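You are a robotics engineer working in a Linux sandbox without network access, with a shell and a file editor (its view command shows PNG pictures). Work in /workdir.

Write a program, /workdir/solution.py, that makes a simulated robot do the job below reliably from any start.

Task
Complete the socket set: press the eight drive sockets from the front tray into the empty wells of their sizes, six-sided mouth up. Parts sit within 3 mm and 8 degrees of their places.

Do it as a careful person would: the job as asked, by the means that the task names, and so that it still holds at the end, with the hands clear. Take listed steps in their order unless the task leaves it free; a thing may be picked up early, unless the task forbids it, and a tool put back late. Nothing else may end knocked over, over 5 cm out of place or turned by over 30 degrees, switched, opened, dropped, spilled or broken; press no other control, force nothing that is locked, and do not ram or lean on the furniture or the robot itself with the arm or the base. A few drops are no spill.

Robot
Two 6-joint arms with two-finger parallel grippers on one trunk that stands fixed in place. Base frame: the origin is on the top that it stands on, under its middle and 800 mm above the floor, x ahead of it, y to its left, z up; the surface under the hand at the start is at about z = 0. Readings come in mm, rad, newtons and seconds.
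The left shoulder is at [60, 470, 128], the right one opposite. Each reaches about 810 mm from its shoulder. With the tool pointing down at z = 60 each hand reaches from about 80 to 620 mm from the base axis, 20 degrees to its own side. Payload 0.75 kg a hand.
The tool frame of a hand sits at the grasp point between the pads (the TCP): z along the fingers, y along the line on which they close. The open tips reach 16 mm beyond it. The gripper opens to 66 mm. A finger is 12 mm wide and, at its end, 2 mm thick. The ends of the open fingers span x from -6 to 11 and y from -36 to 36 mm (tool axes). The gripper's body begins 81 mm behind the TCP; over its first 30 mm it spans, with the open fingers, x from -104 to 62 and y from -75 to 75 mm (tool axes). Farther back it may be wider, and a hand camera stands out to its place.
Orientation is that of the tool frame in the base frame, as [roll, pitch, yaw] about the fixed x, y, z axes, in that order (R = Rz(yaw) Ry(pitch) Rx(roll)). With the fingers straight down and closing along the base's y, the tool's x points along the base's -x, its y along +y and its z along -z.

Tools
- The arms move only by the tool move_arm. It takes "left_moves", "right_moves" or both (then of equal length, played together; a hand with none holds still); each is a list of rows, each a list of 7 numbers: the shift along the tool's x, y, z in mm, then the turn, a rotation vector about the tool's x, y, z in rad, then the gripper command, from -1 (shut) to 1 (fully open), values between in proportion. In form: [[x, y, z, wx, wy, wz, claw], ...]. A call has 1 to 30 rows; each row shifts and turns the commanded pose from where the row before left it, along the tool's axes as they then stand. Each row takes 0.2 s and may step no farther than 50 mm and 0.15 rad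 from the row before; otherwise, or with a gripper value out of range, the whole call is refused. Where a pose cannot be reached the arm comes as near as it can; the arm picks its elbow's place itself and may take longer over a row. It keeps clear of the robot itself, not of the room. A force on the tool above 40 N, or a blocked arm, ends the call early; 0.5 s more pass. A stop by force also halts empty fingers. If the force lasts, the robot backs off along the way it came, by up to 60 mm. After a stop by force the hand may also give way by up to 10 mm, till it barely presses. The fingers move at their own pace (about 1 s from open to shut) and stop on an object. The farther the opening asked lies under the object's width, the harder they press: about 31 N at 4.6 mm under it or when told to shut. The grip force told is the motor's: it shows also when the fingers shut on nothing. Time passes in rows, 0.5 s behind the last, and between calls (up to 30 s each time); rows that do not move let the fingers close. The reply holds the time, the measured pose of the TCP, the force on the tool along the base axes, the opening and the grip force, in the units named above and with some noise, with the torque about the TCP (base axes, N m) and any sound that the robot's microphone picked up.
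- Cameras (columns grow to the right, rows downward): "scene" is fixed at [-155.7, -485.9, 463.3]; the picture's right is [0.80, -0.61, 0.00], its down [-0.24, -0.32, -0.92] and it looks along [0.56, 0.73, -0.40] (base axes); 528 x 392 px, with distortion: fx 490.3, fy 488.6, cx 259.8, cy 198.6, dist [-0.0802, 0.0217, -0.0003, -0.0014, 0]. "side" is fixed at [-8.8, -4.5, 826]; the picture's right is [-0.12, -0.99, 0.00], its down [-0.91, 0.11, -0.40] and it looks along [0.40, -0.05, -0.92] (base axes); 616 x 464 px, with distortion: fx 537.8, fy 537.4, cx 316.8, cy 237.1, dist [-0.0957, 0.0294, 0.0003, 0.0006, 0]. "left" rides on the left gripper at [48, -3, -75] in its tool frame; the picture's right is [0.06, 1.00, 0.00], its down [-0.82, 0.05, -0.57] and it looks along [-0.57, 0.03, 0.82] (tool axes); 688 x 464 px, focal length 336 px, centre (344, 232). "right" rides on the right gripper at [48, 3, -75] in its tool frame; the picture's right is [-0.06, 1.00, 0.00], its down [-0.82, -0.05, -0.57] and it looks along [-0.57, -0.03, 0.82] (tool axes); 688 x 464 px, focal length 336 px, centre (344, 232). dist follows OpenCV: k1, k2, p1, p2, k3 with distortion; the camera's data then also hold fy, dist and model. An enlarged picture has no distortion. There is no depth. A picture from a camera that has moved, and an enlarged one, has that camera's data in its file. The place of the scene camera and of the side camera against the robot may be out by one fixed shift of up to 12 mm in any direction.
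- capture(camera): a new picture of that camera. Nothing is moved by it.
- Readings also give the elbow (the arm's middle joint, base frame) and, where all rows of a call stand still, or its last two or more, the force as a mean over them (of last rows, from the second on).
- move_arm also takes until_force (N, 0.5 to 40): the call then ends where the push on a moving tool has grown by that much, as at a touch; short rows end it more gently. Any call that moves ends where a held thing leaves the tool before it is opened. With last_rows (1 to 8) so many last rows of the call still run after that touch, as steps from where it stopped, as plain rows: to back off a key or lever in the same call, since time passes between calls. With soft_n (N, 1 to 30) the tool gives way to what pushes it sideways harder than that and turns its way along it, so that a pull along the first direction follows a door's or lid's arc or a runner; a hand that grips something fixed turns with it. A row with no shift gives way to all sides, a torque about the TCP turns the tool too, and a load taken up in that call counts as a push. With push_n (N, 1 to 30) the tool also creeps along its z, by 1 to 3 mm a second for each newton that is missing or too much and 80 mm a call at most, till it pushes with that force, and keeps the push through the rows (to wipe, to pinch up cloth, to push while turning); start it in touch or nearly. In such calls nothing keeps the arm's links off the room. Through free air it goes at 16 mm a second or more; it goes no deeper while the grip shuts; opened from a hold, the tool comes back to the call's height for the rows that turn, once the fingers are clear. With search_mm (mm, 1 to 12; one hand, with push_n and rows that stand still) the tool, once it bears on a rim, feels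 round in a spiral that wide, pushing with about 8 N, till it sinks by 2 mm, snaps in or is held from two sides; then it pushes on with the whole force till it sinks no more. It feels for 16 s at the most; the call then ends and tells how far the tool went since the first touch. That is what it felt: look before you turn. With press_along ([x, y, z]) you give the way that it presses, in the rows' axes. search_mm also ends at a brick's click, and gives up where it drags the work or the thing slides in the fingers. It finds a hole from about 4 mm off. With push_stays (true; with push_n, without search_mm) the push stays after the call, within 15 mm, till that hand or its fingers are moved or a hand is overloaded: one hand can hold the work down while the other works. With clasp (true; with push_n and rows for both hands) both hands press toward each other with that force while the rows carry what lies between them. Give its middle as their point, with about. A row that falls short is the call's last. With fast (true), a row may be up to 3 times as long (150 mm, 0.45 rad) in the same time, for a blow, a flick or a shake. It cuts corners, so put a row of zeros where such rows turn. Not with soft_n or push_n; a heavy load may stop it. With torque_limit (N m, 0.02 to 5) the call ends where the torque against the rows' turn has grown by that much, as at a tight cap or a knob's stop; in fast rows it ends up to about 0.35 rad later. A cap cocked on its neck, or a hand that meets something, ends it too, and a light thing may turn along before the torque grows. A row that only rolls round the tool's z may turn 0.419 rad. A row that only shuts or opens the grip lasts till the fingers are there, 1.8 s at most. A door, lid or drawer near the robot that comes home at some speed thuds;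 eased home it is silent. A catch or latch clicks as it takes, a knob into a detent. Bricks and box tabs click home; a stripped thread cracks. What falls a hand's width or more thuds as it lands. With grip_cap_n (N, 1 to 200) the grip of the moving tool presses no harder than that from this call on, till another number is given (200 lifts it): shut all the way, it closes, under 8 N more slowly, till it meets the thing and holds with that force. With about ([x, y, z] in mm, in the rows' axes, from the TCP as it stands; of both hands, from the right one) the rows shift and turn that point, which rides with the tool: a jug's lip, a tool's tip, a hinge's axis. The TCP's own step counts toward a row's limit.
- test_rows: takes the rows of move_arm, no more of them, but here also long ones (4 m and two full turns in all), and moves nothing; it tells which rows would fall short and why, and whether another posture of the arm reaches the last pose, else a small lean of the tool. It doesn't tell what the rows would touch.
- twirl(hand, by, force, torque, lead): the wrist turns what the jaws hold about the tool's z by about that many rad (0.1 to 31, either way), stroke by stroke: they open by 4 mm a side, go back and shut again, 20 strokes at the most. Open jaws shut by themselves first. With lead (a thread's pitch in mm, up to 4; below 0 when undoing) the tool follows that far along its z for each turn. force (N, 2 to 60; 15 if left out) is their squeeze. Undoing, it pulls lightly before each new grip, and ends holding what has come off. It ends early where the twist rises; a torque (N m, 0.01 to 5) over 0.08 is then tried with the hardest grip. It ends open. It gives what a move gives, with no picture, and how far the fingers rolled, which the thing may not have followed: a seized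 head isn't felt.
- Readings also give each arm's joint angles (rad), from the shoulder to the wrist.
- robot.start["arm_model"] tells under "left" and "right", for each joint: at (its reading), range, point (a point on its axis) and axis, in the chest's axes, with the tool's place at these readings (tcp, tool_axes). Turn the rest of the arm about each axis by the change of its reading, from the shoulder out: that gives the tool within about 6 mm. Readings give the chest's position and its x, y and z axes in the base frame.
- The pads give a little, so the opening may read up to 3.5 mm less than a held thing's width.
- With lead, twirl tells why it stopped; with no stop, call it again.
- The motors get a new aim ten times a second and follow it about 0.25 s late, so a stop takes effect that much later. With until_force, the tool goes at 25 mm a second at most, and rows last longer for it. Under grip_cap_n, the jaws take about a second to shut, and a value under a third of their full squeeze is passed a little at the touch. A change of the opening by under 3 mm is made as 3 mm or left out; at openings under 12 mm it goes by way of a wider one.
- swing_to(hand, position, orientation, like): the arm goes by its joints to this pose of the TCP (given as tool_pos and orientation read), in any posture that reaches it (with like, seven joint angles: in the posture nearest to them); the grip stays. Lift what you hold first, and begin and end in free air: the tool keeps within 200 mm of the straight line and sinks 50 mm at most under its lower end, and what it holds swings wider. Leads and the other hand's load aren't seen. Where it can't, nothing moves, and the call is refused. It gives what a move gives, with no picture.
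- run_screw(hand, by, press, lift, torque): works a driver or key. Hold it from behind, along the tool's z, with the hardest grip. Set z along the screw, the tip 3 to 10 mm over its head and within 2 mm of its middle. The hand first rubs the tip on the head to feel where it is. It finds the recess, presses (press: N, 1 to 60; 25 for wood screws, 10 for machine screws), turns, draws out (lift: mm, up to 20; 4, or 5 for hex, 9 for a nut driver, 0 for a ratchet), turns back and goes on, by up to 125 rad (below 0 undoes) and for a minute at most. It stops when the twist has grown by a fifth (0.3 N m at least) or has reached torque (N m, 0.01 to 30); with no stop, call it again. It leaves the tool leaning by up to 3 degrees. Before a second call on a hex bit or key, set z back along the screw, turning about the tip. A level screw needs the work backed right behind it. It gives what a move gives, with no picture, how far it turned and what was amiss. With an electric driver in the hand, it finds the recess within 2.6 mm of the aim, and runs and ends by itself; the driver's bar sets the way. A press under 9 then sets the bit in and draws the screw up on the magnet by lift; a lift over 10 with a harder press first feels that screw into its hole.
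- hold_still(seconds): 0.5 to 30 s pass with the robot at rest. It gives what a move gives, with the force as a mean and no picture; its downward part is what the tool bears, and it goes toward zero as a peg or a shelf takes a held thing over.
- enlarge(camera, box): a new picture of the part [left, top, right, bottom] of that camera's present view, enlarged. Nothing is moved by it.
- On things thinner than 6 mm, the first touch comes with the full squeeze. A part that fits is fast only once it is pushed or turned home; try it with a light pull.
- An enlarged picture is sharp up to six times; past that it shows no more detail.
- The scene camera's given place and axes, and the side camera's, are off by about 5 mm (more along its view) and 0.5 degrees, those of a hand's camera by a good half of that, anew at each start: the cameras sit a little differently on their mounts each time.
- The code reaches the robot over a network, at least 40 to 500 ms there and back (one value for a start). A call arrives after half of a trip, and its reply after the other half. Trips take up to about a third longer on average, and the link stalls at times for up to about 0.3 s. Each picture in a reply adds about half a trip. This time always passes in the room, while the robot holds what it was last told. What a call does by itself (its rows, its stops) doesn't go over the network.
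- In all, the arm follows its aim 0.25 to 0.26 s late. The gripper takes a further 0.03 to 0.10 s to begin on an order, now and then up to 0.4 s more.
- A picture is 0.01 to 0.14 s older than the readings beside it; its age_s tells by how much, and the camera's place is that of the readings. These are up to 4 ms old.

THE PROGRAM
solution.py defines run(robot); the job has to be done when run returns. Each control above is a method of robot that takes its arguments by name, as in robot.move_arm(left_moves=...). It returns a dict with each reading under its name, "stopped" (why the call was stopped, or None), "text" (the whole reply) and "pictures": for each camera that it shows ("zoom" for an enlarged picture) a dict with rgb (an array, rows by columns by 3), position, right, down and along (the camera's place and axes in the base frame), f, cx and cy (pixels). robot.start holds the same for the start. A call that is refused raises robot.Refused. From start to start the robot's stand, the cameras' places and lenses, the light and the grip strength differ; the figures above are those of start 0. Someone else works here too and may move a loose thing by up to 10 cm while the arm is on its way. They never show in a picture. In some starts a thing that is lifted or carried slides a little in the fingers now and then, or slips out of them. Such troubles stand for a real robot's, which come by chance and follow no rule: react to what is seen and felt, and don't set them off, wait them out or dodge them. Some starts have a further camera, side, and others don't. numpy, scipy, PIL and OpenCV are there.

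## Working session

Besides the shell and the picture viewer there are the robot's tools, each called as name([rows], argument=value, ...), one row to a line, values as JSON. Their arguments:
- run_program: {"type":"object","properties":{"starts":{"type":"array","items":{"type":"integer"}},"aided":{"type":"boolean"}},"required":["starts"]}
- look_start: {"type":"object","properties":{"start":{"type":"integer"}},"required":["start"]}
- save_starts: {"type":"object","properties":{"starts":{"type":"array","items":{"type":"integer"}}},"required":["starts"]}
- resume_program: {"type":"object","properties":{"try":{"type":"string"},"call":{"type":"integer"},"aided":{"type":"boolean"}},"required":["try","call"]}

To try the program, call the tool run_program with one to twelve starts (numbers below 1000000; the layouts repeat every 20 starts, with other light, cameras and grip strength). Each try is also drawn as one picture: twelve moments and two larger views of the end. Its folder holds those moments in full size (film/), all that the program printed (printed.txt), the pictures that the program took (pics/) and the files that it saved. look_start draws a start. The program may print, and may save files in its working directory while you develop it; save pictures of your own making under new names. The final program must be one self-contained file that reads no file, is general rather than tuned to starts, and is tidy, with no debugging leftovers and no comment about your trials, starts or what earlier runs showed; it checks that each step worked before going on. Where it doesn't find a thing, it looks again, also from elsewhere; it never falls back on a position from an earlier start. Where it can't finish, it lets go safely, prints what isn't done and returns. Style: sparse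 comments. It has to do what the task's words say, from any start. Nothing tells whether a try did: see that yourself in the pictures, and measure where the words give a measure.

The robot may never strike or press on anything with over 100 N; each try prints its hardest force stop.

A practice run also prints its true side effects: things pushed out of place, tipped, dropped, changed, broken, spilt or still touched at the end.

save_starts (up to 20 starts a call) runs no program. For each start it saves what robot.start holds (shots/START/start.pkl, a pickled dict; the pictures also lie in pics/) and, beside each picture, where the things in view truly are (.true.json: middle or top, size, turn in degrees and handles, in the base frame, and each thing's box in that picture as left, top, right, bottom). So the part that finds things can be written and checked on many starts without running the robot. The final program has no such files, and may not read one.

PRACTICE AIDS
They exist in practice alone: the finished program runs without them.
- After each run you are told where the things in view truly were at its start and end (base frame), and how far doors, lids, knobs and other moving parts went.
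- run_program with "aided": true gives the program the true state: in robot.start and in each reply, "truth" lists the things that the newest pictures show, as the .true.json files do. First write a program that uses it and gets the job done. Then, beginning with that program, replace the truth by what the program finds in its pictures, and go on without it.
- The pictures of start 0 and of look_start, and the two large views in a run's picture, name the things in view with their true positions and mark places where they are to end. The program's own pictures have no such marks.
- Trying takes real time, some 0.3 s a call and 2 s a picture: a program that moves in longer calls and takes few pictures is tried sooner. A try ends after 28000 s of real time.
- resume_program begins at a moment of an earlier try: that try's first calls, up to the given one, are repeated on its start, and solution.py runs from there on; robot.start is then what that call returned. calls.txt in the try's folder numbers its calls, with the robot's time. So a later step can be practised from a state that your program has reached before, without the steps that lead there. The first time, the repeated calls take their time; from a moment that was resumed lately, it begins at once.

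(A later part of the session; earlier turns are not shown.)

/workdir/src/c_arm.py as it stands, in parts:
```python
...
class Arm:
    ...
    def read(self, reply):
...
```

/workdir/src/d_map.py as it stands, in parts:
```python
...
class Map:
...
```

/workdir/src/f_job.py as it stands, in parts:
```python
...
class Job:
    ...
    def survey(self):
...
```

```bash
cd /workdir && ls -la . src dev runs && wc -l src/*.py && cat src/a_head.py src/b_vision.py
```

```text
.:
total 76
drwxr-xr-x 10 agent agent  4096 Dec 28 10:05 .
drwxr-xr-x 22 root  root   4096 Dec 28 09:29 ..
drwxr-xr-x  2 agent agent  4096 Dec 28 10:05 __pycache__
drwxr-xr-x  2 agent agent  4096 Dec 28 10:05 dev
drwxr-xr-x  2 agent agent  4096 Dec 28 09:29 pics
drwxr-xr-x 12 agent agent  4096 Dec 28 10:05 runs
drwxr-xr-x 22 agent agent  4096 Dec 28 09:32 shots
-rw-r--r--  1 agent agent 35118 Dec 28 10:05 solution.py
drwxr-xr-x  2 agent agent  4096 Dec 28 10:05 src
drwxr-xr-x  3 agent agent  4096 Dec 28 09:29 start0
drwxr-xr-x  2 agent agent  4096 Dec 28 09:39 v

dev:
total 4312
drwxr-xr-x  2 agent agent    4096 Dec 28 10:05 .
drwxr-xr-x 10 agent agent    4096 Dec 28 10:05 ..
-rw-r--r--  1 agent agent    1642 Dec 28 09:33 base.py
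-rw-r--r--  1 agent agent 1800682 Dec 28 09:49 d1.pkl
-rw-r--r--  1 agent agent 2549716 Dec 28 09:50 d2.pkl
-rw-r--r--  1 agent agent    1173 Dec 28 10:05 exp1.py
-rw-r--r--  1 agent agent     431 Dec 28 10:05 hook.py
-rw-r--r--  1 agent agent    1561 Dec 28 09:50 kin.py
-rw-r--r--  1 agent agent      42 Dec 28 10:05 mk.sh
-rw-r--r--  1 agent agent     455 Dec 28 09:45 t1.py
-rw-r--r--  1 agent agent     891 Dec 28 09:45 t2.py
-rw-r--r--  1 agent agent    3736 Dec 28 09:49 t3.py
-rw-r--r--  1 agent agent    2469 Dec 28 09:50 t4.py
-rw-r--r--  1 agent agent    2219 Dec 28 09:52 t5.py
-rw-r--r--  1 agent agent    1864 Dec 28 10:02 t6.py
-rw-r--r--  1 agent agent    7342 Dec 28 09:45 vis.py

runs:
total 48
drwxr-xr-x 12 agent agent 4096 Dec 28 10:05 .
drwxr-xr-x 10 agent agent 4096 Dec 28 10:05 ..
drwxr-xr-x  3 agent agent 4096 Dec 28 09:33 002_start1
drwxr-xr-x  4 agent agent 4096 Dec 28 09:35 003_start0
drwxr-xr-x  4 agent agent 4096 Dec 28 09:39 004_start0
drwxr-xr-x  4 agent agent 4096 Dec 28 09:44 005_start0
drwxr-xr-x  4 agent agent 4096 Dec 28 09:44 005_start1
drwxr-xr-x  4 agent agent 4096 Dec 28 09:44 005_start6
drwxr-xr-x  4 agent agent 4096 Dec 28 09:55 006_start0
drwxr-xr-x  4 agent agent 4096 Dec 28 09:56 006_start6
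drwxr-xr-x  4 agent agent 4096 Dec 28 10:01 007_start0
drwxr-xr-x  4 agent agent 4096 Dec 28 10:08 008_start0

src:
total 56
drwxr-xr-x  2 agent agent 4096 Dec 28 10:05 .
drwxr-xr-x 10 agent agent 4096 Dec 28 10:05 ..
-rw-r--r--  1 agent agent 3778 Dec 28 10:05 a_head.py
-rw-r--r--  1 agent agent 8773 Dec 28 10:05 b_vision.py
-rw-r--r--  1 agent agent 8592 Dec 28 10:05 c_arm.py
-rw-r--r--  1 agent agent 8257 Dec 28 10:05 d_map.py
-rw-r--r--  1 agent agent 2895 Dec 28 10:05 e_case.py
-rw-r--r--  1 agent agent 1219 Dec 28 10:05 f_job.py
  103 src/a_head.py
  186 src/b_vision.py
  173 src/c_arm.py
  167 src/d_map.py
   68 src/e_case.py
   30 src/f_job.py
  727 total
"""Completes a socket set: each loose socket of the tray is pressed into the empty well of its size.

The bright rims of the sockets serve as landmarks. One adjustment over all hand-camera pictures gives
their places and each arm's errors; wells, grasps and the held socket are measured against that map.
Lengths are in mm, angles in rad.
"""
import cv2
import numpy as np
from scipy import sparse
from scipy.linalg import cho_factor, cho_solve
from scipy.ndimage import gaussian_filter1d, map_coordinates
from scipy.optimize import linear_sum_assignment
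from scipy.spatial.transform import Rotation

TOP = 38.0                      # the map's datum: level of the seated sockets' rims
DECK = TOP - 13.0               # level of the wells' mouths
FLOOR = TOP - 30.0              # level of the tray's floor
LENGTHS = (25.0, 27.0, 30.0)    # lengths in which such sockets are made
TIP = 16.0                      # fingertips beyond the TCP
OPEN = 66.0
UP = np.array([0.0, 0.0, 1.0])


class Trouble(Exception):
    pass


# ---------------------------------------------------------------- geometry

def unit(v):
    return v / np.linalg.norm(v, axis=-1, keepdims=True)


def norm(v):
    return float(np.linalg.norm(v))


def turn(w):
    return cv2.Rodrigues(np.asarray(w, float))[0]


def turn_of(R):
    return Rotation.from_matrix(R).as_rotvec()


def turn_onto(a, b):
    w = np.cross(a, b)
    return turn(w * np.arctan2(norm(w), a @ b) / max(norm(w), 1e-12))


def plane_axes(n):
    a = unit(np.cross(n, [0.0, 1.0, 0.0] if abs(n[1]) < 0.9 else [1.0, 0.0, 0.0]))
    return a, np.cross(n, a)


def at_level(p, z):
    return np.array([p[0], p[1], z], float)


def attitude(yaw=0.0, pitch=0.0, roll=0.0):
    """Fingers down, the camera looking towards yaw; pitch swings the fingers that way, roll to the left of it."""
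    return turn([0, 0, yaw]) @ turn([roll, 0, 0]) @ turn([0, -pitch, 0]) @ np.diag([-1.0, 1.0, -1.0])


class Chain:
    def __init__(self, model, chest):
        self.keep = [i for i, a in enumerate(model['axis']) if norm(a) > 0.5]
        self.at = np.array(model['at'])[self.keep]
        self.range = np.array(model['range'])[self.keep]
        self.points = np.array(model['point'])[self.keep] + chest
        self.axes = unit(np.array(model['axis'])[self.keep])
        self.tcp = np.array(model['tcp']) + chest
        self.tool = Rotation.from_matrix(np.array(model['tool_axes']).T).as_matrix()
        self.span = norm(self.points[2] - self.points[1]) + norm(self.points[4] - self.points[2])
        self.wrist = self.tool.T @ (self.points[4] - self.tcp)

    def forward(self, q):
        R, t, points, axes = np.eye(3), np.zeros(3), [], []
        for p, a, d in zip(self.points, self.axes, q - self.at):
            points.append(R @ p + t)
            axes.append(R @ a)
            S = turn(a * d)
            R, t = R @ S, t + R @ (p - S @ p)
        return R @ self.tcp + t, R @ self.tool, np.array(points), np.array(axes)

    def inverse(self, p, R, q, hold=0.0):
        """Joint angles for a pose, starting from q; hold weighs q as a measurement of its own."""
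        first, q = np.array(q, float), np.array(q, float)
        for _ in range(40):
            p0, R0, points, axes = self.forward(q)
            J = np.vstack([np.cross(axes, p0 - points).T, 200 * axes.T])
            e = np.r_[p - p0, 200 * turn_of(R @ R0.T)]
            d = np.linalg.solve(J.T @ J + (4 + hold ** 2) * np.eye(6), J.T @ e + hold ** 2 * (first - q))
            q += d * min(1.0, 0.3 / max(np.abs(d).max(), 1e-9))
            if np.abs(d).max() < 1e-6:
                break
        return q

    def stretch(self, p, R):
        """Share of the full reach that a pose takes."""
        return norm(p + R @ self.wrist - self.points[1]) / self.span


# ---------------------------------------------------------------- pictures

class View:
    """A picture with the pose of its camera: place C, and axes R (right, down, along)."""

    def __init__(self, pic):
        self.rgb = pic['rgb']
        self.gray = self.rgb.astype(np.float32).mean(axis=2)
        self.f, self.c = pic['f'], np.array([pic['cx'], pic['cy']]) - 0.5
        self.C = np.array(pic['position'], float)
        self.R = Rotation.from_matrix(np.column_stack([pic['right'], pic['down'], pic['along']])).as_matrix()

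    def project(self, P):
        q = (P - self.C) @ self.R
        return q[..., :2] / np.maximum(q[..., 2:], 1e-3) * self.f + self.c

    def sample(self, P, image=None):
        uv = self.project(P)
        return map_coordinates(self.gray if image is None else image, [uv[..., 1], uv[..., 0]], order=1, cval=np.nan)

    def rays(self, P):
        return unit((P - self.C) @ self.R)

    def on_plane(self, rays, point, normal=UP):
        d = rays @ self.R.T
        return self.C + d * (((point - self.C) @ normal) / (d @ normal))[..., None]

    def flatten(self, z, lo, hi, scale, image=None):
        """Picture of the level plane at z; its rows run along x, its columns along y."""
        n = np.ceil((np.asarray(hi) - lo) * scale).astype(int)
        K = np.array([[self.f, 0, self.c[0]], [0, self.f, self.c[1]], [0, 0, 1]])
        M = np.column_stack([[0, 1 / scale, 0], [1 / scale, 0, 0], at_level(lo, z) - self.C])
        return cv2.warpPerspective(self.gray if image is None else image, K @ self.R.T @ M, (n[1], n[0]),
                                   flags=cv2.INTER_LINEAR | cv2.WARP_INVERSE_MAP)


def fit_oval(ang, rad, ok):
    A = np.column_stack([np.ones_like(ang), np.cos(ang), np.sin(ang), np.cos(2 * ang), np.sin(2 * ang)])
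    w = ok.astype(float)
    for soft in (1.0, 0.5, 0.3, 0.2, 0.15, 0.15):
        c = np.linalg.solve(A.T @ (A * w[:, None]) + np.diag([1e-9, 1e-3, 1e-3, 0.3, 0.3]), A.T @ (w * rad))
        res = rad - A @ c
        w = ok / (1 + (res / soft) ** 2) ** 2
    return c, res


def peaks(g, mask):
    """For each row: the place (to a fraction of a sample) and the height of its highest peak."""
    g = np.where(mask & np.isfinite(g), g, -1e9)
    i = np.clip(g.argmax(axis=1), 1, g.shape[1] - 2)
    k = np.arange(len(g))
    a, b, c = g[k, i - 1], g[k, i], g[k, i + 1]
    good = (a > -1e8) & (c > -1e8) & (b >= a) & (b >= c)
    return i + np.where(good, 0.5 * (a - c) / np.minimum(a - 2 * b + c, -1e-9), 0), np.where(good, b, 0)


class Rim:
    """A socket's bright rim as traced in one picture."""

    def __init__(self, **fields):
        self.__dict__.update(fields)


def trace_rim(view, centre, radius, normal=UP, reach=1.6, n=48):
    a, b = plane_axes(normal)
    ang = np.arange(n) * 2 * np.pi / n
    dirs = np.cos(ang)[:, None] * a + np.sin(ang)[:, None] * b
    centre = np.array(centre, float)
    px = norm(centre - view.C) / view.f
    step, oval = 0.08, np.zeros(n)
    off = np.arange(-5.0, 3.5, step)
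    for window in (reach, 0.9, 0.6):
        r = np.maximum((radius + oval)[:, None] + off, 0)
        profile = view.sample(centre + dirs[:, None] * r[..., None])
        g = gaussian_filter1d(profile, max(0.6 * px, 0.12) / step, axis=1, order=1) / step
        i, fall = peaks(-g, np.abs(off) <= window)
        out = off[0] + i * step
        top = np.nan_to_num(profile[np.arange(n), np.clip(i - 0.8 / step, 0, len(off) - 1).astype(int)])
        ok = (fall > max(15, 0.3 * np.percentile(fall, 80))) & (top > 0.5 * np.percentile(top, 80))
        if ok.sum() < 0.35 * n:
            return None
        outer = radius + oval + out
        c, res = fit_oval(ang, outer, ok)
        origin, centre = centre, centre + c[1] * a + c[2] * b
        radius, oval = c[0], c[3] * np.cos(2 * ang) + c[4] * np.sin(2 * ang)
        if not 4 < radius < 19:
            return None
    tol = max(0.12, 0.45 * px)
    ok &= np.abs(res) < tol
    j, rise = peaks(g, (off < out[:, None] - 0.7) & (off > out[:, None] - 3.6))
    width = (i - j) * step
    both = ok & (rise > 0.35 * fall)
    if both.sum() < 0.2 * n:
        return None
    wall = np.median(width[both])
    both &= np.abs(width - wall) < 2 * tol
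    line = origin + dirs * (outer - np.where(both, width, wall) / 2)[:, None]
    return Rim(centre=centre, outer=radius, mid=radius - wall / 2, wall=wall, cover=ok.mean(), both=both.mean(),
               oval=np.hypot(c[3], c[4]) / radius, bright=np.median(top[ok]), rays=view.rays(line[ok]))


def ring_kernel(r):
    k = int(r + 3)
    y, x = np.mgrid[-k:k + 1, -k:k + 1]
    kernel = np.clip(1.2 - np.abs(np.hypot(x, y) - r), 0, 1).astype(np.float32)
    return kernel / kernel.sum()


def find_rims(view, z, reach=290.0, box=None, scale=1.6):
    """All level rims near height z, within reach of the camera (and inside box)."""
    h, w = view.gray.shape
    grid = np.array([[u, v] for u in np.linspace(0, w, 13) for v in np.linspace(0, h, 13)])
    d = unit(np.column_stack([(grid - view.c) / view.f, np.ones(len(grid))])) @ view.R.T
    P = view.C + d * np.minimum((view.C[2] - z) / np.maximum(-d[:, 2], 1e-3), reach)[:, None]
    lo, hi = P[:, :2].min(0), P[:, :2].max(0)
    if box is not None:
        lo, hi = np.maximum(lo, box[0]), np.minimum(hi, box[1])
    if (hi - lo).min() < 12:
        return []
    blur = max(0.3, 0.3 * view.f / (view.C[2] - z) / scale)
    flat = view.flatten(z, lo, hi, scale, cv2.GaussianBlur(view.gray, (0, 0), blur))
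    ridge = cv2.morphologyEx(flat, cv2.MORPH_TOPHAT, cv2.getStructuringElement(cv2.MORPH_ELLIPSE, (9, 9)))
    ridge = np.clip((ridge - 12) / 45, 0, 1)
    radii = np.arange(4.2, 18.5, 0.6)
    cover = np.array([cv2.filter2D(ridge, -1, ring_kernel(r * scale), borderType=cv2.BORDER_CONSTANT) for r in radii])
    score = cover[:-4] - 0.7 * cover[4:]
    best, which = score.max(0), score.argmax(0)
    ii, jj = np.nonzero((best == cv2.dilate(best, np.ones((7, 7)))) & (best > 0.33))
    found = []
    for k in np.argsort(-best[ii, jj])[:120]:
        i, j = ii[k], jj[k]
        c, r = at_level(lo + np.array([i, j]) / scale, z), radii[which[i, j]] + 0.9
        if norm(c - view.C) > reach or any(norm(c - o.centre) + r < o.outer + 2 for o in found):
            continue
        rim = trace_rim(view, c, r)
        if rim and rim.cover > 0.6 and rim.both > 0.3 and rim.oval < 0.12 and rim.bright > 110 and rim.outer > 4.7:
            found.append(rim)
    rims = []
    for rim in sorted(found, key=lambda o: -o.outer * o.cover ** 2):
        if all(norm(rim.centre - o.centre) > 0.8 * (o.outer + rim.outer) for o in rims):
            rims.append(rim)
    return rims


# Outline of an open finger in the tool frame, for y > 0: upper edge, end, lower edge.
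FINGER_EDGES = [((9.0, 33.0, 16.0), (14.0, 40.0, -5.3)), ((9.0, 33.0, 16.0), (-1.15, 33.0, 16.1)),
                ((-1.15, 33.0, 16.1), (-5.8, 33.0, -11.7))]


def camera_on_fingers(views, place, axes):
    """The camera's true place in the tool frame, from the dark outline of the open fingers."""
    still = views[0]
    image = cv2.GaussianBlur(np.log(np.percentile([v.gray for v in views], 75, axis=0) + 8), (0, 0), 0.7)

    def project(P, c):
        q = (P - c) @ axes
        return q[..., :2] / q[..., 2:] * still.f + still.c

    points, normals = [], []
    for side in (-1, 1):
        inside = project(np.array([4.0, 33.0 * side, 8.0]), place)
        for (a, b), (t0, t1) in zip(np.array(FINGER_EDGES) * [1, side, 1], ((0.15, 0.6), (0.2, 0.8), (0.1, 0.7))):
            u, v = project(np.array([a, b]), place)
            n = unit(np.array([u[1] - v[1], v[0] - u[0]]))
            points += [a + t * (b - a) for t in np.linspace(t0, t1, 10)]
            normals += [n * np.sign(n @ (u - inside))] * 10
    points, normals = np.array(points), np.array(normals)

    def value(uv):
        return map_coordinates(image, [uv[..., 1], uv[..., 0]], order=1, mode='nearest')

    steps = np.arange(-12, 12.1, 0.75)
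    shifts = np.array([[x, y, z] for x in steps for y in steps[6:-6] for z in steps])
    uv = project(points, (place + shifts)[:, None])
    best = place + shifts[np.minimum(value(uv + 3 * normals) - value(uv - 3 * normals), 0.8).sum(1).argmax()]
    off = np.arange(-6, 6.1, 0.25)
    for _ in range(4):
        uv = project(points, best)
        i, rise = peaks(np.gradient(np.exp(value(uv[:, None] + normals[:, None] * off[:, None])), axis=1), True)
        miss = off[0] + 0.25 * i
        J = np.column_stack([((project(points, best + 0.1 * e) - uv) * normals).sum(1) / 0.1 for e in np.eye(3)])
        w = (rise > 0) / (1 + (miss / 1.5) ** 2)
        best = best + np.linalg.solve(J.T @ (J * w[:, None]) + 1e-3 * np.eye(3), J.T @ (w * miss))
    return best if np.median(np.abs(miss)) < 1.0 else None
```

```bash
cd /workdir && cat src/c_arm.py src/d_map.py src/e_case.py src/f_job.py dev/hook.py dev/exp1.py dev/mk.sh
```

```text
# ---------------------------------------------------------------- arms

# Spread of an arm's errors: joint zeros, gains, bends and sag; foot shift and tilt; camera shift and turn.
ERROR_SPREAD = np.concatenate([[0.04] * 6, [0.01] * 6, [0.006] * 6, [0.02] * 6,
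                               [2.0, 2.0, 5.0], [0.004] * 3, [4.0] * 3, [0.005] * 3])
MID_ANGLES = np.array([0.7, 0.4, 1.3, 0.0, 1.4, 0.7])
SLACK = np.array([0.009, 0.020, 0.016, 0.006, 0.005, 0.008])    # usual width of the joints' friction bands


class Arm:
    """Poses given to an arm are true poses of its fingers, in the map's frame."""

    def __init__(self, robot, side):
        start = robot.start
        self.robot, self.side, self.sign = robot, side, 1 if side == 'left' else -1
        self.chain = Chain(start['arm_model'][side], np.array(start['chest position']))
        view = View(start['pictures'][side])
        self.lens = self.chain.tool.T @ (view.C - self.chain.tcp)
        self.lens_axes = self.chain.tool.T @ view.R
        self.optics = (view.f, view.c, view.gray.shape)
        self.true_lens = None
        self.errors = np.zeros(len(ERROR_SPREAD))
        self.fix = np.zeros(6)
        self.grip = 1.0
        self.read(start)
        self.resync()

    def read(self, reply):
        side = self.side
        R = Rotation.from_euler('xyz', reply[side + '_orientation']).as_matrix()
        q = np.array(reply[side + '_joint angles'])[self.chain.keep]
        self.q = self.chain.inverse(np.array(reply[side + '_tool_pos']), R, q, hold=200.0)
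        self.width, self.squeeze = reply[side + '_grip_width'], reply[side + '_finger_force']
        self.force = np.array(reply[side + '_wrist_force'])
        self.reply = reply

    def resync(self):
        self.aim = self.q.copy()
        self.low, self.high = np.zeros(6), np.zeros(6)

    def camera(self, q, slopes=False):
        """True camera pose at the joint readings q, and its slopes against the arm's errors."""
        e = self.errors
        p, R, points, axes = self.chain.forward(q)
        weights = [((points[1] + points[2]) / 2, 1.0, 2), ((points[2] + points[4]) / 2, 0.8, 4), ((points[4] + p) / 2, 0.8, 6)]
        load = sum(m * (np.cross(c - points, -UP) * axes).sum(1) * (np.arange(6) < n) for c, m, n in weights) / 500
        terms = np.array([np.ones(6), np.sin(q - MID_ANGLES), 2 * (1 - np.cos(q - MID_ANGLES)), load])
        p, R, points, axes = self.chain.forward(q + (terms * e[:24].reshape(4, 6)).sum(0))
        foot, B = self.chain.points[0], turn(e[27:30])
        C = p + R @ (self.lens + e[30:33])
        pose = foot + B @ (C - foot) + e[24:27], B @ R @ turn(e[33:36]) @ self.lens_axes
        if not slopes:
            return pose
        joint = np.vstack([np.cross(axes, C - points).T, axes.T])
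        eye, zero = np.eye(3), np.zeros((3, 3))
        rest = np.block([[eye, np.cross(eye, C - foot).T, R, zero], [zero, eye, zero, R]])
        return (*pose, np.hstack([joint * t for t in terms] + [rest]))

    def mount(self):
        """The camera's place and axes in the frame of the fingers."""
        place = self.lens + self.errors[30:33] if self.true_lens is None else self.true_lens
        return place, turn(self.errors[33:36]) @ self.lens_axes

    def hand_under(self, C, Rc):
        place, axes = self.mount()
        return C - Rc @ axes.T @ place, Rc @ axes.T

    def pose(self, q=None):
        C, Rc = self.camera(self.q if q is None else q)
        return self.hand_under(C + self.fix[:3], turn(self.fix[3:]) @ Rc)

    def angles(self, p, R, q=None):
        q = self.q if q is None else q
        for _ in range(3):
            (p1, R1), (p0, R0, _, _) = self.pose(q), self.chain.forward(q)
            q = self.chain.inverse(p + R @ R1.T @ (p0 - p1), R @ R1.T @ R0, q)
        return q

    def play(self, aims, rest=0, **options):
        """Sends joint aims, one to a row."""
        rows, before = [], self.q
        p0, R0 = self.chain.forward(self.aim)[:2]
        for q in aims:
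            p1, R1 = self.chain.forward(q)[:2]
            w = turn_of(R0.T @ R1)
            n = int(max(norm(p1 - p0) / 48, norm(w) / 0.145)) + 1
            for k in range(n):
                shift = (R0 @ turn(w * k / n)).T @ (p1 - p0) / n
                rows.append([*map(float, shift), *map(float, w / n), self.grip])
            p0, R0 = p1, R1
        rows += [[0.0] * 6 + [self.grip]] * rest
        for k in range(0, len(rows), 30):
            self.read(self.robot.move_arm(**{self.side + '_moves': rows[k:k + 30]}, **options))
            if self.reply['stopped']:
                self.resync()
                return self.reply['stopped']
        if len(aims):
            self.aim = np.array(aims[-1])
        lead, moved = self.aim - self.q, self.q - before
        far = np.abs(moved) > 0.012
        self.high = np.where(far, lead + 0.5 * SLACK * (moved < 0), np.where(moved > 0.0015, lead, np.maximum(self.high, lead)))
        self.low = np.where(far, lead - 0.5 * SLACK * (moved > 0), np.where(moved < -0.0015, lead, np.minimum(self.low, lead)))
        return None

    def travel(self, *poses, speed=30.0):
        """Straight lines through the poses, easing in and out of each."""
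        aims, q = [], self.q
        lead = self.aim - self.q
        p0, R0 = self.pose()
        for p1, R1 in poses:
            w = turn_of(R1 @ R0.T)
            n = int(1.4 * max(norm(p1 - p0) / speed, norm(w) / 0.14)) + 2
            for k in range(1, n + 1):
                t = (1 - np.cos(np.pi * k / n)) / 2
                before, q = q, self.angles(p0 + t * (p1 - p0), turn(w * t) @ R0, q)
                lead = np.clip(lead + np.sign(q - before) * np.minimum(0.5 * SLACK, 3 * np.abs(q - before)), -0.35 * SLACK, 0.35 * SLACK)
                aims.append(q + lead)
            p0, R0 = p1, R1
        stop = self.play(aims, rest=1)
        if stop:
            raise Trouble('a move was stopped: ' + stop)

    def nudge(self, dq):
        """Moves the joints by dq, leading each by the edge of its friction band."""
        goal = np.where(dq == 0, self.aim, self.q + dq + np.where(dq > 0, self.high, self.low))
        n = 2 + int(np.abs(dq).max() / 0.01)
        return self.play([self.aim + (goal - self.aim) * k / n for k in range(1, n + 1)], rest=1)

    def settle(self, p, R, point=np.zeros(3), tol=0.8, rise=1.0, tilt=0.012, tries=12):
        """Brings a point of the hand to p against the joints' friction. Returns what is left to go."""
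        for k in range(tries + 1):
            p0, R0 = self.pose()
            miss, w = p - (p0 + R0 @ point), turn_of(R @ R0.T)
            level = norm(w[:2]) < tilt * (1 + k / 6) and abs(w[2]) < 0.035
            if k == tries or (level and norm(miss[:2]) < tol and abs(miss[2]) < rise):
                return miss
            t, S, points, axes = self.chain.forward(self.q)
            J = np.vstack([np.cross(axes, t + S @ point - points).T, axes.T])
            if level:
                dq = np.r_[np.linalg.solve(J[:3, :3], miss), 0, 0, 0]
                small = np.abs(dq[:3]) * np.linalg.norm(J[:3, :3], axis=0) < 0.4 * np.array([tol, rise, tol])
                if small[1]:
                    dq[[0, 1, 2]] = np.insert(np.linalg.solve(J[:2, [0, 2]], miss[:2]), 1, 0)
                dq[:3][small] = 0
            else:
                dq = np.linalg.solve(J, np.r_[miss, w])
                dq[np.abs(dq) < [0.0006, 0.001, 0.001, 0.003, 0.003, 0.01]] = 0
            stop = self.nudge(0.9 * dq)
            if stop:
                raise Trouble('a move was stopped: ' + stop)

    def fingers(self, width, **options):
        self.grip = float(np.clip(2 * width / OPEN - 1, -1, 1))
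        self.play([], rest=1, **options)

    def picture(self, around=None, zoom=2.0):
        """A picture with the camera pose that the error model expects; enlarged round a map point if given."""
        if around is None:
            view = View(self.robot.capture(camera=self.side)['pictures'][self.side])
        else:
            f, c, (h, w) = self.optics
            C, Rc = self.camera(self.q)
            d = (around - C) @ Rc
            half = np.array([w, h]) / zoom / 2
            middle = np.clip(d[:2] / d[2] * f + c, half, np.array([w, h]) - half)
            box = [int(round(x)) for x in (*(middle - half), *(middle + half))]
            view = View(self.robot.enlarge(camera=self.side, box=box)['pictures']['zoom'])
        R = view.R @ self.lens_axes.T
        view.arm, view.q = self, self.chain.inverse(view.C - R @ self.lens, R, self.q)
        view.C, view.R = self.camera(view.q)
        return view


# ---------------------------------------------------------------- the map

VIEW_SPREAD = np.array([0.25] * 3 + [0.002] * 3)    # what the error model leaves unexplained in a camera pose


class Mark:
    """A level socket rim: middle p and mid-line radius; its height is expected at level, give or take spread."""

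    def __init__(self, p, mid, level=TOP - 1, spread=2.5):
        self.p, self.mid, self.level, self.spread = np.array(p, float), mid, level, spread
        self.seen = []
        self.present = True

    @property
    def outer(self):
        return self.mid + float(np.median([rim.wall for _, rim in self.seen])) / 2


def rim_misfit(C, R, rays, p, mid, f):
    """Misfits of rays to level circles, in units of their noise, with slopes for the camera and the circle."""
    d = np.einsum('...ij,...j->...i', R, rays)
    t = (p[..., 2] - C[..., 2]) / d[:, 2]
    e = (C + d * t[:, None] - p)[:, :2]
    rho = np.maximum(np.linalg.norm(e, axis=1), 1e-6)
    m = np.column_stack([e, -(e * d[:, :2]).sum(1) / d[:, 2]]) / rho[:, None]
    noise = np.hypot(0.25 * t / f, 0.03) * np.linalg.norm(m, axis=1)
    J = np.column_stack([m, np.cross(d * t[:, None], m), -m, -np.ones(len(m))])
    return (rho - mid) / noise, J / noise[:, None]


class Map:
    def __init__(self, arms):
        self.arms, self.views, self.marks = arms, [], []

    def add(self, view, pairs):
        if view not in self.views:
            self.views.append(view)
        for mark, rim in pairs:
            mark.seen.append((view, rim))
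            if mark not in self.marks:
                self.marks.append(mark)

    def adjust(self, rounds=3):
        """Gauss-Newton over the arms' errors, the camera poses and the marks."""
        views, marks, ne = self.views, self.marks, len(ERROR_SPREAD)
        index = {view: i for i, view in enumerate(views)}
        sights = [(index[view], j, rim.rays[::2]) for j, mark in enumerate(marks) for view, rim in mark.seen]
        if not sights:
            return
        rays = np.vstack([r for _, _, r in sights])
        vi, mi = (np.concatenate([[s[k]] * len(s[2]) for s in sights]) for k in (0, 1))
        v0 = ne * len(self.arms)
        m0 = v0 + 6 * len(views)
        size = m0 + 4 * len(marks)
        columns = np.hstack([v0 + 6 * vi[:, None] + np.arange(6), m0 + 4 * mi[:, None] + np.arange(4)])
        for k in range(rounds):
            r, J = rim_misfit(np.array([v.C for v in views])[vi], np.array([v.R for v in views])[vi], rays,
                              np.array([m.p for m in marks])[mi], np.array([m.mid for m in marks])[mi],
                              np.array([v.f for v in views])[vi])
            soft = 1.5 * 3.0 ** max(rounds - 3 - k, 0)
            w = 1 / np.sqrt(1 + (r / soft) ** 2)
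            J = sparse.csr_matrix(((J * w[:, None]).ravel(), columns.ravel(), np.arange(len(r) + 1) * 10), (len(r), size))
            H, g = (J.T @ J).toarray(), J.T @ (w * r)

            def tie(cols, slopes, misfit):
                H[np.ix_(cols, cols)] += slopes.T @ slopes
                g[cols] += slopes.T @ misfit

            for a, arm in enumerate(self.arms):
                tie(a * ne + np.arange(ne), np.diag(1 / ERROR_SPREAD), arm.errors / ERROR_SPREAD)
                if arm.true_lens is not None:
                    tie(a * ne + np.arange(30, 33), np.eye(3), arm.lens + arm.errors[30:33] - arm.true_lens)
            for i, view in enumerate(views):
                C, R, slopes = view.arm.camera(view.q, slopes=True)
                cols = np.r_[self.arms.index(view.arm) * ne + np.arange(ne), v0 + 6 * i + np.arange(6)]
                tie(cols, np.hstack([-slopes, np.eye(6)]) / VIEW_SPREAD[:, None],
                    np.r_[view.C - C, turn_of(view.R @ R.T)] / VIEW_SPREAD)
            for j, mark in enumerate(marks):
                tie(m0 + 4 * j + np.arange(4), np.diag([0.01, 0.01, 1 / mark.spread, 0.01]),
                    np.array([0, 0, (mark.p[2] - mark.level) / mark.spread, 0]))
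            step = -cho_solve(cho_factor(H), g)
            for arm, d in zip(self.arms, step[:v0].reshape(-1, ne)):
                arm.errors += d
            for view, d in zip(views, step[v0:m0].reshape(-1, 6)):
                view.C, view.R = view.C + d[:3], turn(d[3:]) @ view.R
            for mark, d in zip(marks, step[m0:].reshape(-1, 4)):
                mark.p, mark.mid = mark.p + d[:3], mark.mid + d[3]
        for view in views:
            C, R = view.arm.camera(view.q) if view is views[-1] else (None, None)
            if C is not None:
                view.arm.fix = np.r_[view.C - C, turn_of(view.R @ R.T)]

    def weed(self):
        """Drops the sightings that do not fit. Tells whether there were any."""
        dropped = False
        for mark in self.marks:
            misfit = [np.median(np.abs(rim_misfit(v.C, v.R, rim.rays, mark.p, mark.mid, v.f)[0])) for v, rim in mark.seen]
            if misfit and max(misfit) > 1.6:
                del mark.seen[int(np.argmax(misfit))]
                dropped = True
        self.marks = [m for m in self.marks if m.seen]
        return dropped

    def explore(self, view, doubt):
        """Takes in a picture whose pose may be out by about doubt: finds its rims and ties them to known marks."""
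        rims = find_rims(view, TOP - 1)
        known = [m for m in self.marks if m.present]
        fresh = [Mark(rim.centre, rim.mid) for rim in rims]
        self.add(view, zip(fresh, rims))
        self.adjust(4)
        for new, old in match_marks(fresh, known, doubt):
            old.seen += new.seen
            self.marks.remove(new)
        self.adjust(6)
        while self.weed():
            self.adjust(2)

    def track(self, view):
        """Takes in a picture whose pose is nearly known. Returns the marks that it shows."""
        shown = []
        for _ in range(2):
            pairs = []
            for mark in self.marks:
                uv = view.project(mark.p)
                inside = (uv > -5).all() and (uv < np.array(view.gray.shape[::-1]) + 5).all()
                if mark.present and mark not in shown and inside and norm(mark.p - view.C) < 300:
                    rim = trace_rim(view, mark.p, mark.outer, reach=1.8)
                    if (rim and rim.cover > 0.5 and rim.both > 0.3 and rim.oval < 0.04 and rim.bright > 90
                            and abs(rim.mid - mark.mid) < 0.25 + 0.02 * mark.mid and norm(rim.centre - mark.p) < 2.5):
                        pairs.append((mark, rim))
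            if not pairs:
                break
            self.add(view, pairs)
            shown += [mark for mark, _ in pairs]
            self.adjust(4 if max(norm(rim.centre - mark.p) for mark, rim in pairs) > 0.8 else 2)
        if self.weed():
            self.adjust(2)
        return [m for m in shown if any(v is view for v, _ in m.seen)]


def match_marks(fresh, known, doubt):
    """Pairs of marks that are the same rim, under the likeliest small shift, turn and scaling."""
    if not fresh or not known:
        return []
    a, b = (np.array([m.p[0] + 1j * m.p[1] for m in marks]) for marks in (fresh, known))
    ra, rb = (np.array([m.mid for m in marks]) for marks in (fresh, known))
    alike = np.abs(ra[:, None] - rb) < 0.35 + 0.004 * doubt * rb + 0.02 * rb
    best = (-np.inf, [])
    seeds = [(i, b[j] - a[i]) for i, j in zip(*np.nonzero(alike & (np.abs(a[:, None] - b) < 3 * doubt)))]
    for i, shift in seeds + [(0, 0j)]:
        moved, twist = a + shift, 0j
        for _ in range(3):
            gap = np.abs(moved[:, None] - b)
            near = np.where(alike, gap, 99.0).argmin(1)
            hit = np.where(alike, gap, 99.0).min(1) < 4.5
            if hit.any():
                x, y = a[hit] - a[hit].mean(), b[near[hit]] - a[hit]
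                shift = y.mean()
                twist = (np.conj(x) * (y - shift)).sum() / ((np.abs(x) ** 2).sum() + (250 / doubt) ** 2)
                moved = a + shift + twist * (a - a[hit].mean())
        clash = ~hit & (gap < ra[:, None] + rb).any(1)
        score = 3 * (1 - (np.abs(moved - b[near])[hit] / 6) ** 2).sum() - 2 * clash.sum() - abs(shift / doubt) ** 2
        if score > best[0]:
            best = (score, [(fresh[k], known[near[k]]) for k in np.nonzero(hit)[0]])
    return best[1]


# ---------------------------------------------------------------- the case

def best_line(points, direction):
    """The line near that direction through most of the points: (point, direction, members)."""
    best = np.zeros(len(points), bool)
    for i, p in enumerate(points):
        for q in points[:i]:
            if norm(q - p) > 60 and abs(unit(q - p) @ direction) > 0.9:
                d = unit(q - p)
                near = np.abs((points - p) @ [-d[1], d[0]]) < 3.5
                if near.sum() > best.sum():
                    best = near
    if best.sum() < 5:
        return None
    middle = points[best].mean(0)
    d = np.linalg.svd(points[best] - middle)[2][0]
    return middle, d * np.sign(d @ direction), best


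class Case:
    """The seated sockets stand in three rows round the tray: left, back and right."""

    def __init__(self, marks):
        marks = [m for m in marks if len(m.seen) >= 2 and abs(m.p[2] - TOP) < 3]
        P = np.array([m.p[:2] for m in marks]).reshape(-1, 2)
        one = best_line(P, np.array([1.0, 0.0]))
        other = one and best_line(P[np.abs(P[:, 1] - one[0][1]) > 150], one[1])
        if not other:
            raise Trouble('the side rows of the case were not found')
        self.ahead = unit(one[1] + other[1])
        self.left = np.array([-self.ahead[1], self.ahead[0]])
        self.sides = sorted([one[0] @ self.left, other[0] @ self.left])
        local = self.local(P)
        between = (local[:, 1] > self.sides[0] + 20) & (local[:, 1] < self.sides[1] - 20)
        rows = P[between & (local[:, 0] > np.median(local[~between, 0]) + 60)]
        back = best_line(rows, self.left)
        if not back:
            raise Trouble('the back row of the case was not found')
        self.back = back[0] @ self.ahead
        self.seated = sorted((m for m in marks if abs(self.inset(m.p)) < 9), key=lambda m: self.bearing(m.p))
        self.front = min(self.local(m.p)[0] for m in self.seated)

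    def local(self, p):
        return np.asarray(p)[..., :2] @ np.column_stack([self.ahead, self.left])

    def place(self, x, y, z):
        return at_level(x * self.ahead + y * self.left, z)

    def inset(self, p):
        """How far a point lies inside the three rows."""
        x, y = self.local(p)
        return min(self.back - x, y - self.sides[0], self.sides[1] - y)

    def bearing(self, p):
        x, y = self.local(p)
        return np.arctan2(y - np.mean(self.sides), x - self.back + 200)

    def gaps(self):
        """Places in the rows that are wide enough for a well: (middle, width, the two neighbours)."""
        found = []
        for a, b in zip(self.seated, self.seated[1:]):
            d = b.p - a.p
            width = norm(d) - a.outer - b.outer
            if 13 < width < 45:
                found.append((at_level(a.p + unit(d) * (a.outer + width / 2), DECK), width, (a, b)))
        return found


# ---------------------------------------------------------------- the job

class Job:
    def __init__(self, robot):
        self.robot = robot
        self.arms = [Arm(robot, 'left'), Arm(robot, 'right')]
        self.map = Map(self.arms)
        self.case = None

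    def park(self, arm):
        p, R = arm.pose()
        arm.travel((at_level(p, max(p[2], 150)), R), (np.array([290.0, 340.0 * arm.sign, 220.0]), attitude()))

    def survey(self):
        self.park(self.arms[1])
        spots = [(260, 50, 170), (240, 110, 150), (230, 210, 150), (320, 210, 150), (410, 210, 150), (480, 170, 140),
                 (420, 70, 130), (330, 50, 140)]
        for arm in self.arms:
            views = []
            for k, (x, y, z) in enumerate(spots):
                arm.travel((np.array([x, y * arm.sign, z], float), attitude()))
                views.append(arm.picture())
                self.map.explore(views[-1], doubt=(14, 8, 6)[k] if k < 3 else 4)
            arm.true_lens = camera_on_fingers(views, arm.lens, arm.lens_axes)
            self.park(arm)
        self.case = Case(self.map.marks)
        for mark in self.case.seated:
            mark.level, mark.spread = TOP, 0.05
        self.map.adjust(4)


# ---- development harness
import pickle, time, traceback
class Rec:
    def __init__(s, robot):
        s._r, s.start, s.Refused, s.log = robot, robot.start, robot.Refused, []
    def __getattr__(s, name):
        f = getattr(s._r, name)
        def call(**kw):
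            rep = f(**kw); s.log.append((name, kw, rep)); return rep
        return call
    def save(s):
        pickle.dump((s.start, s.log), open('log.pkl', 'wb'))
def run(robot):
    robot = Rec(robot)
    try:
        job = Job(robot); job.survey()
        print([ (a.true_lens, a.errors[30:33]) for a in job.arms], len(job.case.seated), len(job.map.marks))
        gaps = job.case.gaps()
        for arm in job.arms:
            for g, width, nb in gaps:
                if (g[1] > np.mean(job.case.sides)) != (arm.sign > 0): continue
                for yaw, back in ((0.0, 15.0), (-1.2 * arm.sign, 15.0)):
                    for lean in np.arange(0, 0.6, 0.05):
                        d = unit((g - arm.chain.points[1])[:2])
                        R = turn(np.array([d[1], -d[0], 0]) * lean) @ attitude(yaw)
                        p = g + R @ np.array([-back, 0, -70.0])
                        if arm.chain.stretch(p, R) < 0.965: break
                    arm.travel((p, R))
                    v = arm.picture(); s1 = job.map.track(v)
                    v = arm.picture(g + 5 * UP, 3.0); s2 = job.map.track(v)
                    print(arm.side, g.round(1), round(width, 1), round(lean, 2), len(s1), len(s2), arm.fix[:3].round(2), np.degrees(arm.fix[3:]).round(2))
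            job.park(arm)
    finally:
        robot.save()
cat src/*.py dev/hook.py $1 > solution.py
```

```bash
cd /workdir && cat runs/008_start0/printed.txt | tail -20; cat runs/008_start0/calls.txt | cut -c1-160 | head -50; ls runs/008_start0 runs/008_start0/pics; cat dev/vis.py | grep -n "def draw" -A25
```

```text
Traceback (most recent call last):
  File "solution.py", line 744, in run
    job = Job(robot); job.survey()
                      ~~~~~~~~~~^^
  File "solution.py", line 723, in survey
    self.case = Case(self.map.marks)
                ~~~~^^^^^^^^^^^^^^^^
  File "solution.py", line 658, in __init__
    raise Trouble('the side rows of the case were not found')
<run_path>.Trouble: the side rows of the case were not found
1 3.7 s move_arm
2 6.0 s move_arm
3 6.2 s capture
4 10.1 s move_arm
5 10.2 s capture
6 16.2 s move_arm
7 16.3 s capture
8 21.6 s move_arm
9 21.7 s capture
10 28.1 s move_arm
11 28.2 s capture
12 32.0 s move_arm
13 32.1 s capture
14 37.5 s move_arm
15 37.6 s capture
16 45.1 s move_arm
17 45.2 s capture
18 53.4 s move_arm
19 57.5 s move_arm
20 57.6 s capture
21 61.7 s move_arm
22 61.8 s capture
23 65.8 s move_arm
24 66.0 s capture
25 71.9 s move_arm
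26 72.0 s capture
27 77.6 s move_arm
28 77.7 s capture
29 81.4 s move_arm
30 81.5 s capture
31 88.9 s move_arm
32 89.0 s capture
33 93.3 s move_arm
34 93.5 s capture
35 101.9 s move_arm
runs/008_start0:
calls.txt
film
film.png
log.pkl
pics
printed.txt
solution.py

runs/008_start0/pics:
000_left.json
000_left.png
000_right.json
000_right.png
000_scene.json
000_scene.png
000_side.json
000_side.png
004_left.json
004_left.png
006_left.json
006_left.png
009_left.json
009_left.png
012_left.json
012_left.png
015_left.json
015_left.png
017_left.json
017_left.png
020_left.json
020_left.png
023_left.json
023_left.png
027_right.json
027_right.png
030_right.json
030_right.png
032_right.json
032_right.png
035_right.json
035_right.png
038_right.json
038_right.png
040_right.json
040_right.png
043_right.json
043_right.png
045_right.json
045_right.png
144:def draw(view, rings, k=1):
145-    im = cv2.resize(view.rgb, None, fx=k, fy=k).copy()
146-    for r in rings:
147-        uv = r['rays'][:, :2] / r['rays'][:, 2:] * view.f + view.c
148-        for u in uv: cv2.circle(im, tuple(np.round((u + .5) * k - .5).astype(int)), 0 if k == 1 else 1, (255, 0, 0), -1)
149-        u = view.project(r['centre']) * k
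150-        cv2.putText(im, '%.1f' % (2 * r['outer']), (int(u[0]) - 14, int(u[1]) + 4), 0, 0.4, (0, 255, 0), 1)
151-    return im
```

View /workdir/start0/pics/000_side.png

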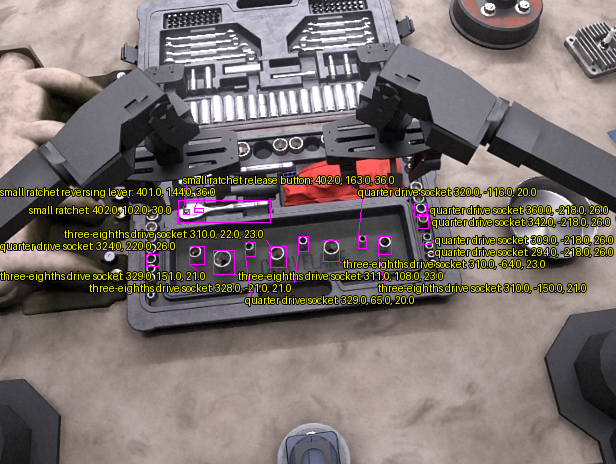

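View /workdir/start0/pics/000_left.png

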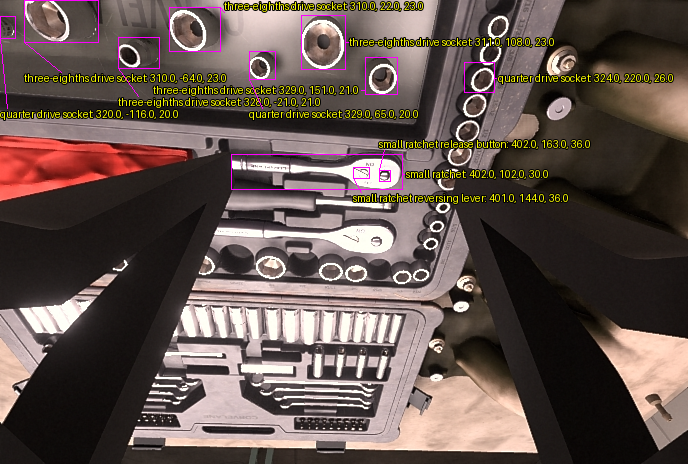

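```bash
cd /workdir && cat > dev/rp.py <<'EOF'
import pickle, glob, time, sys
import numpy as np
np.set_printoptions(suppress=True, linewidth=160, precision=2)
def load_src(g):
    for f in sorted(glob.glob('/workdir/src/*.py')):
        exec(compile(open(f).read(), f, 'exec'), g)
class Replay:
    class Refused(Exception): pass
    def __init__(s, path):
        s.start, s.log = pickle.load(open(path + '/log.pkl', 'rb')); s.i = 0
    def __getattr__(s, name):
        def call(**kw):
            n, k, rep = s.log[s.i]; s.i += 1
            assert n == name, (n, name, s.i)
            return rep
        return call
EOF
cat > dev/u1.py <<'EOF'
from rp import *
load_src(globals())
robot = Replay('runs/008_start0')
job = Job(robot)
old = Map.explore
def ex(self, view, doubt):
    t = time.process_time(); n = len(self.marks); old(self, view, doubt)
    print(view.arm.side, view.C.round(1), 'marks', n, '->', len(self.marks), 'seen here', sum(any(v is view for v, _ in m.seen) for m in self.marks), 'cpu %.1f' % (time.process_time() - t), view.arm.fix.round(3))
Map.explore = ex
try: job.survey()
except Trouble as e: print(e)
for m in sorted(job.map.marks, key=lambda m: m.p[1]): print(m.p.round(1), round(2*m.mid,1), len(m.seen))
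EOF
PYTHONPATH=dev python3 dev/u1.py
```

```text
Traceback (most recent call last):
  File "/workdir/dev/u1.py", line 2, in <module>
    load_src(globals())
    ~~~~~~~~^^^^^^^^^^^
  File "/workdir/dev/rp.py", line 6, in load_src
    exec(compile(open(f).read(), f, 'exec'), g)
    ~~~~^^^^^^^^^^^^^^^^^^^^^^^^^^^^^^^^^^^^^^^
  File "/workdir/src/a_head.py", line 7, in <module>
    import cv2
ModuleNotFoundError: No module named 'cv2'
```

```bash
cd /workdir && which -a python python3; python -c "import cv2; print(cv2.__version__)"; echo $PYTHONPATH; python3 -c "import sys; print(sys.path)"
```

```text
/bin/python
/bin/python3
4.12.0
```

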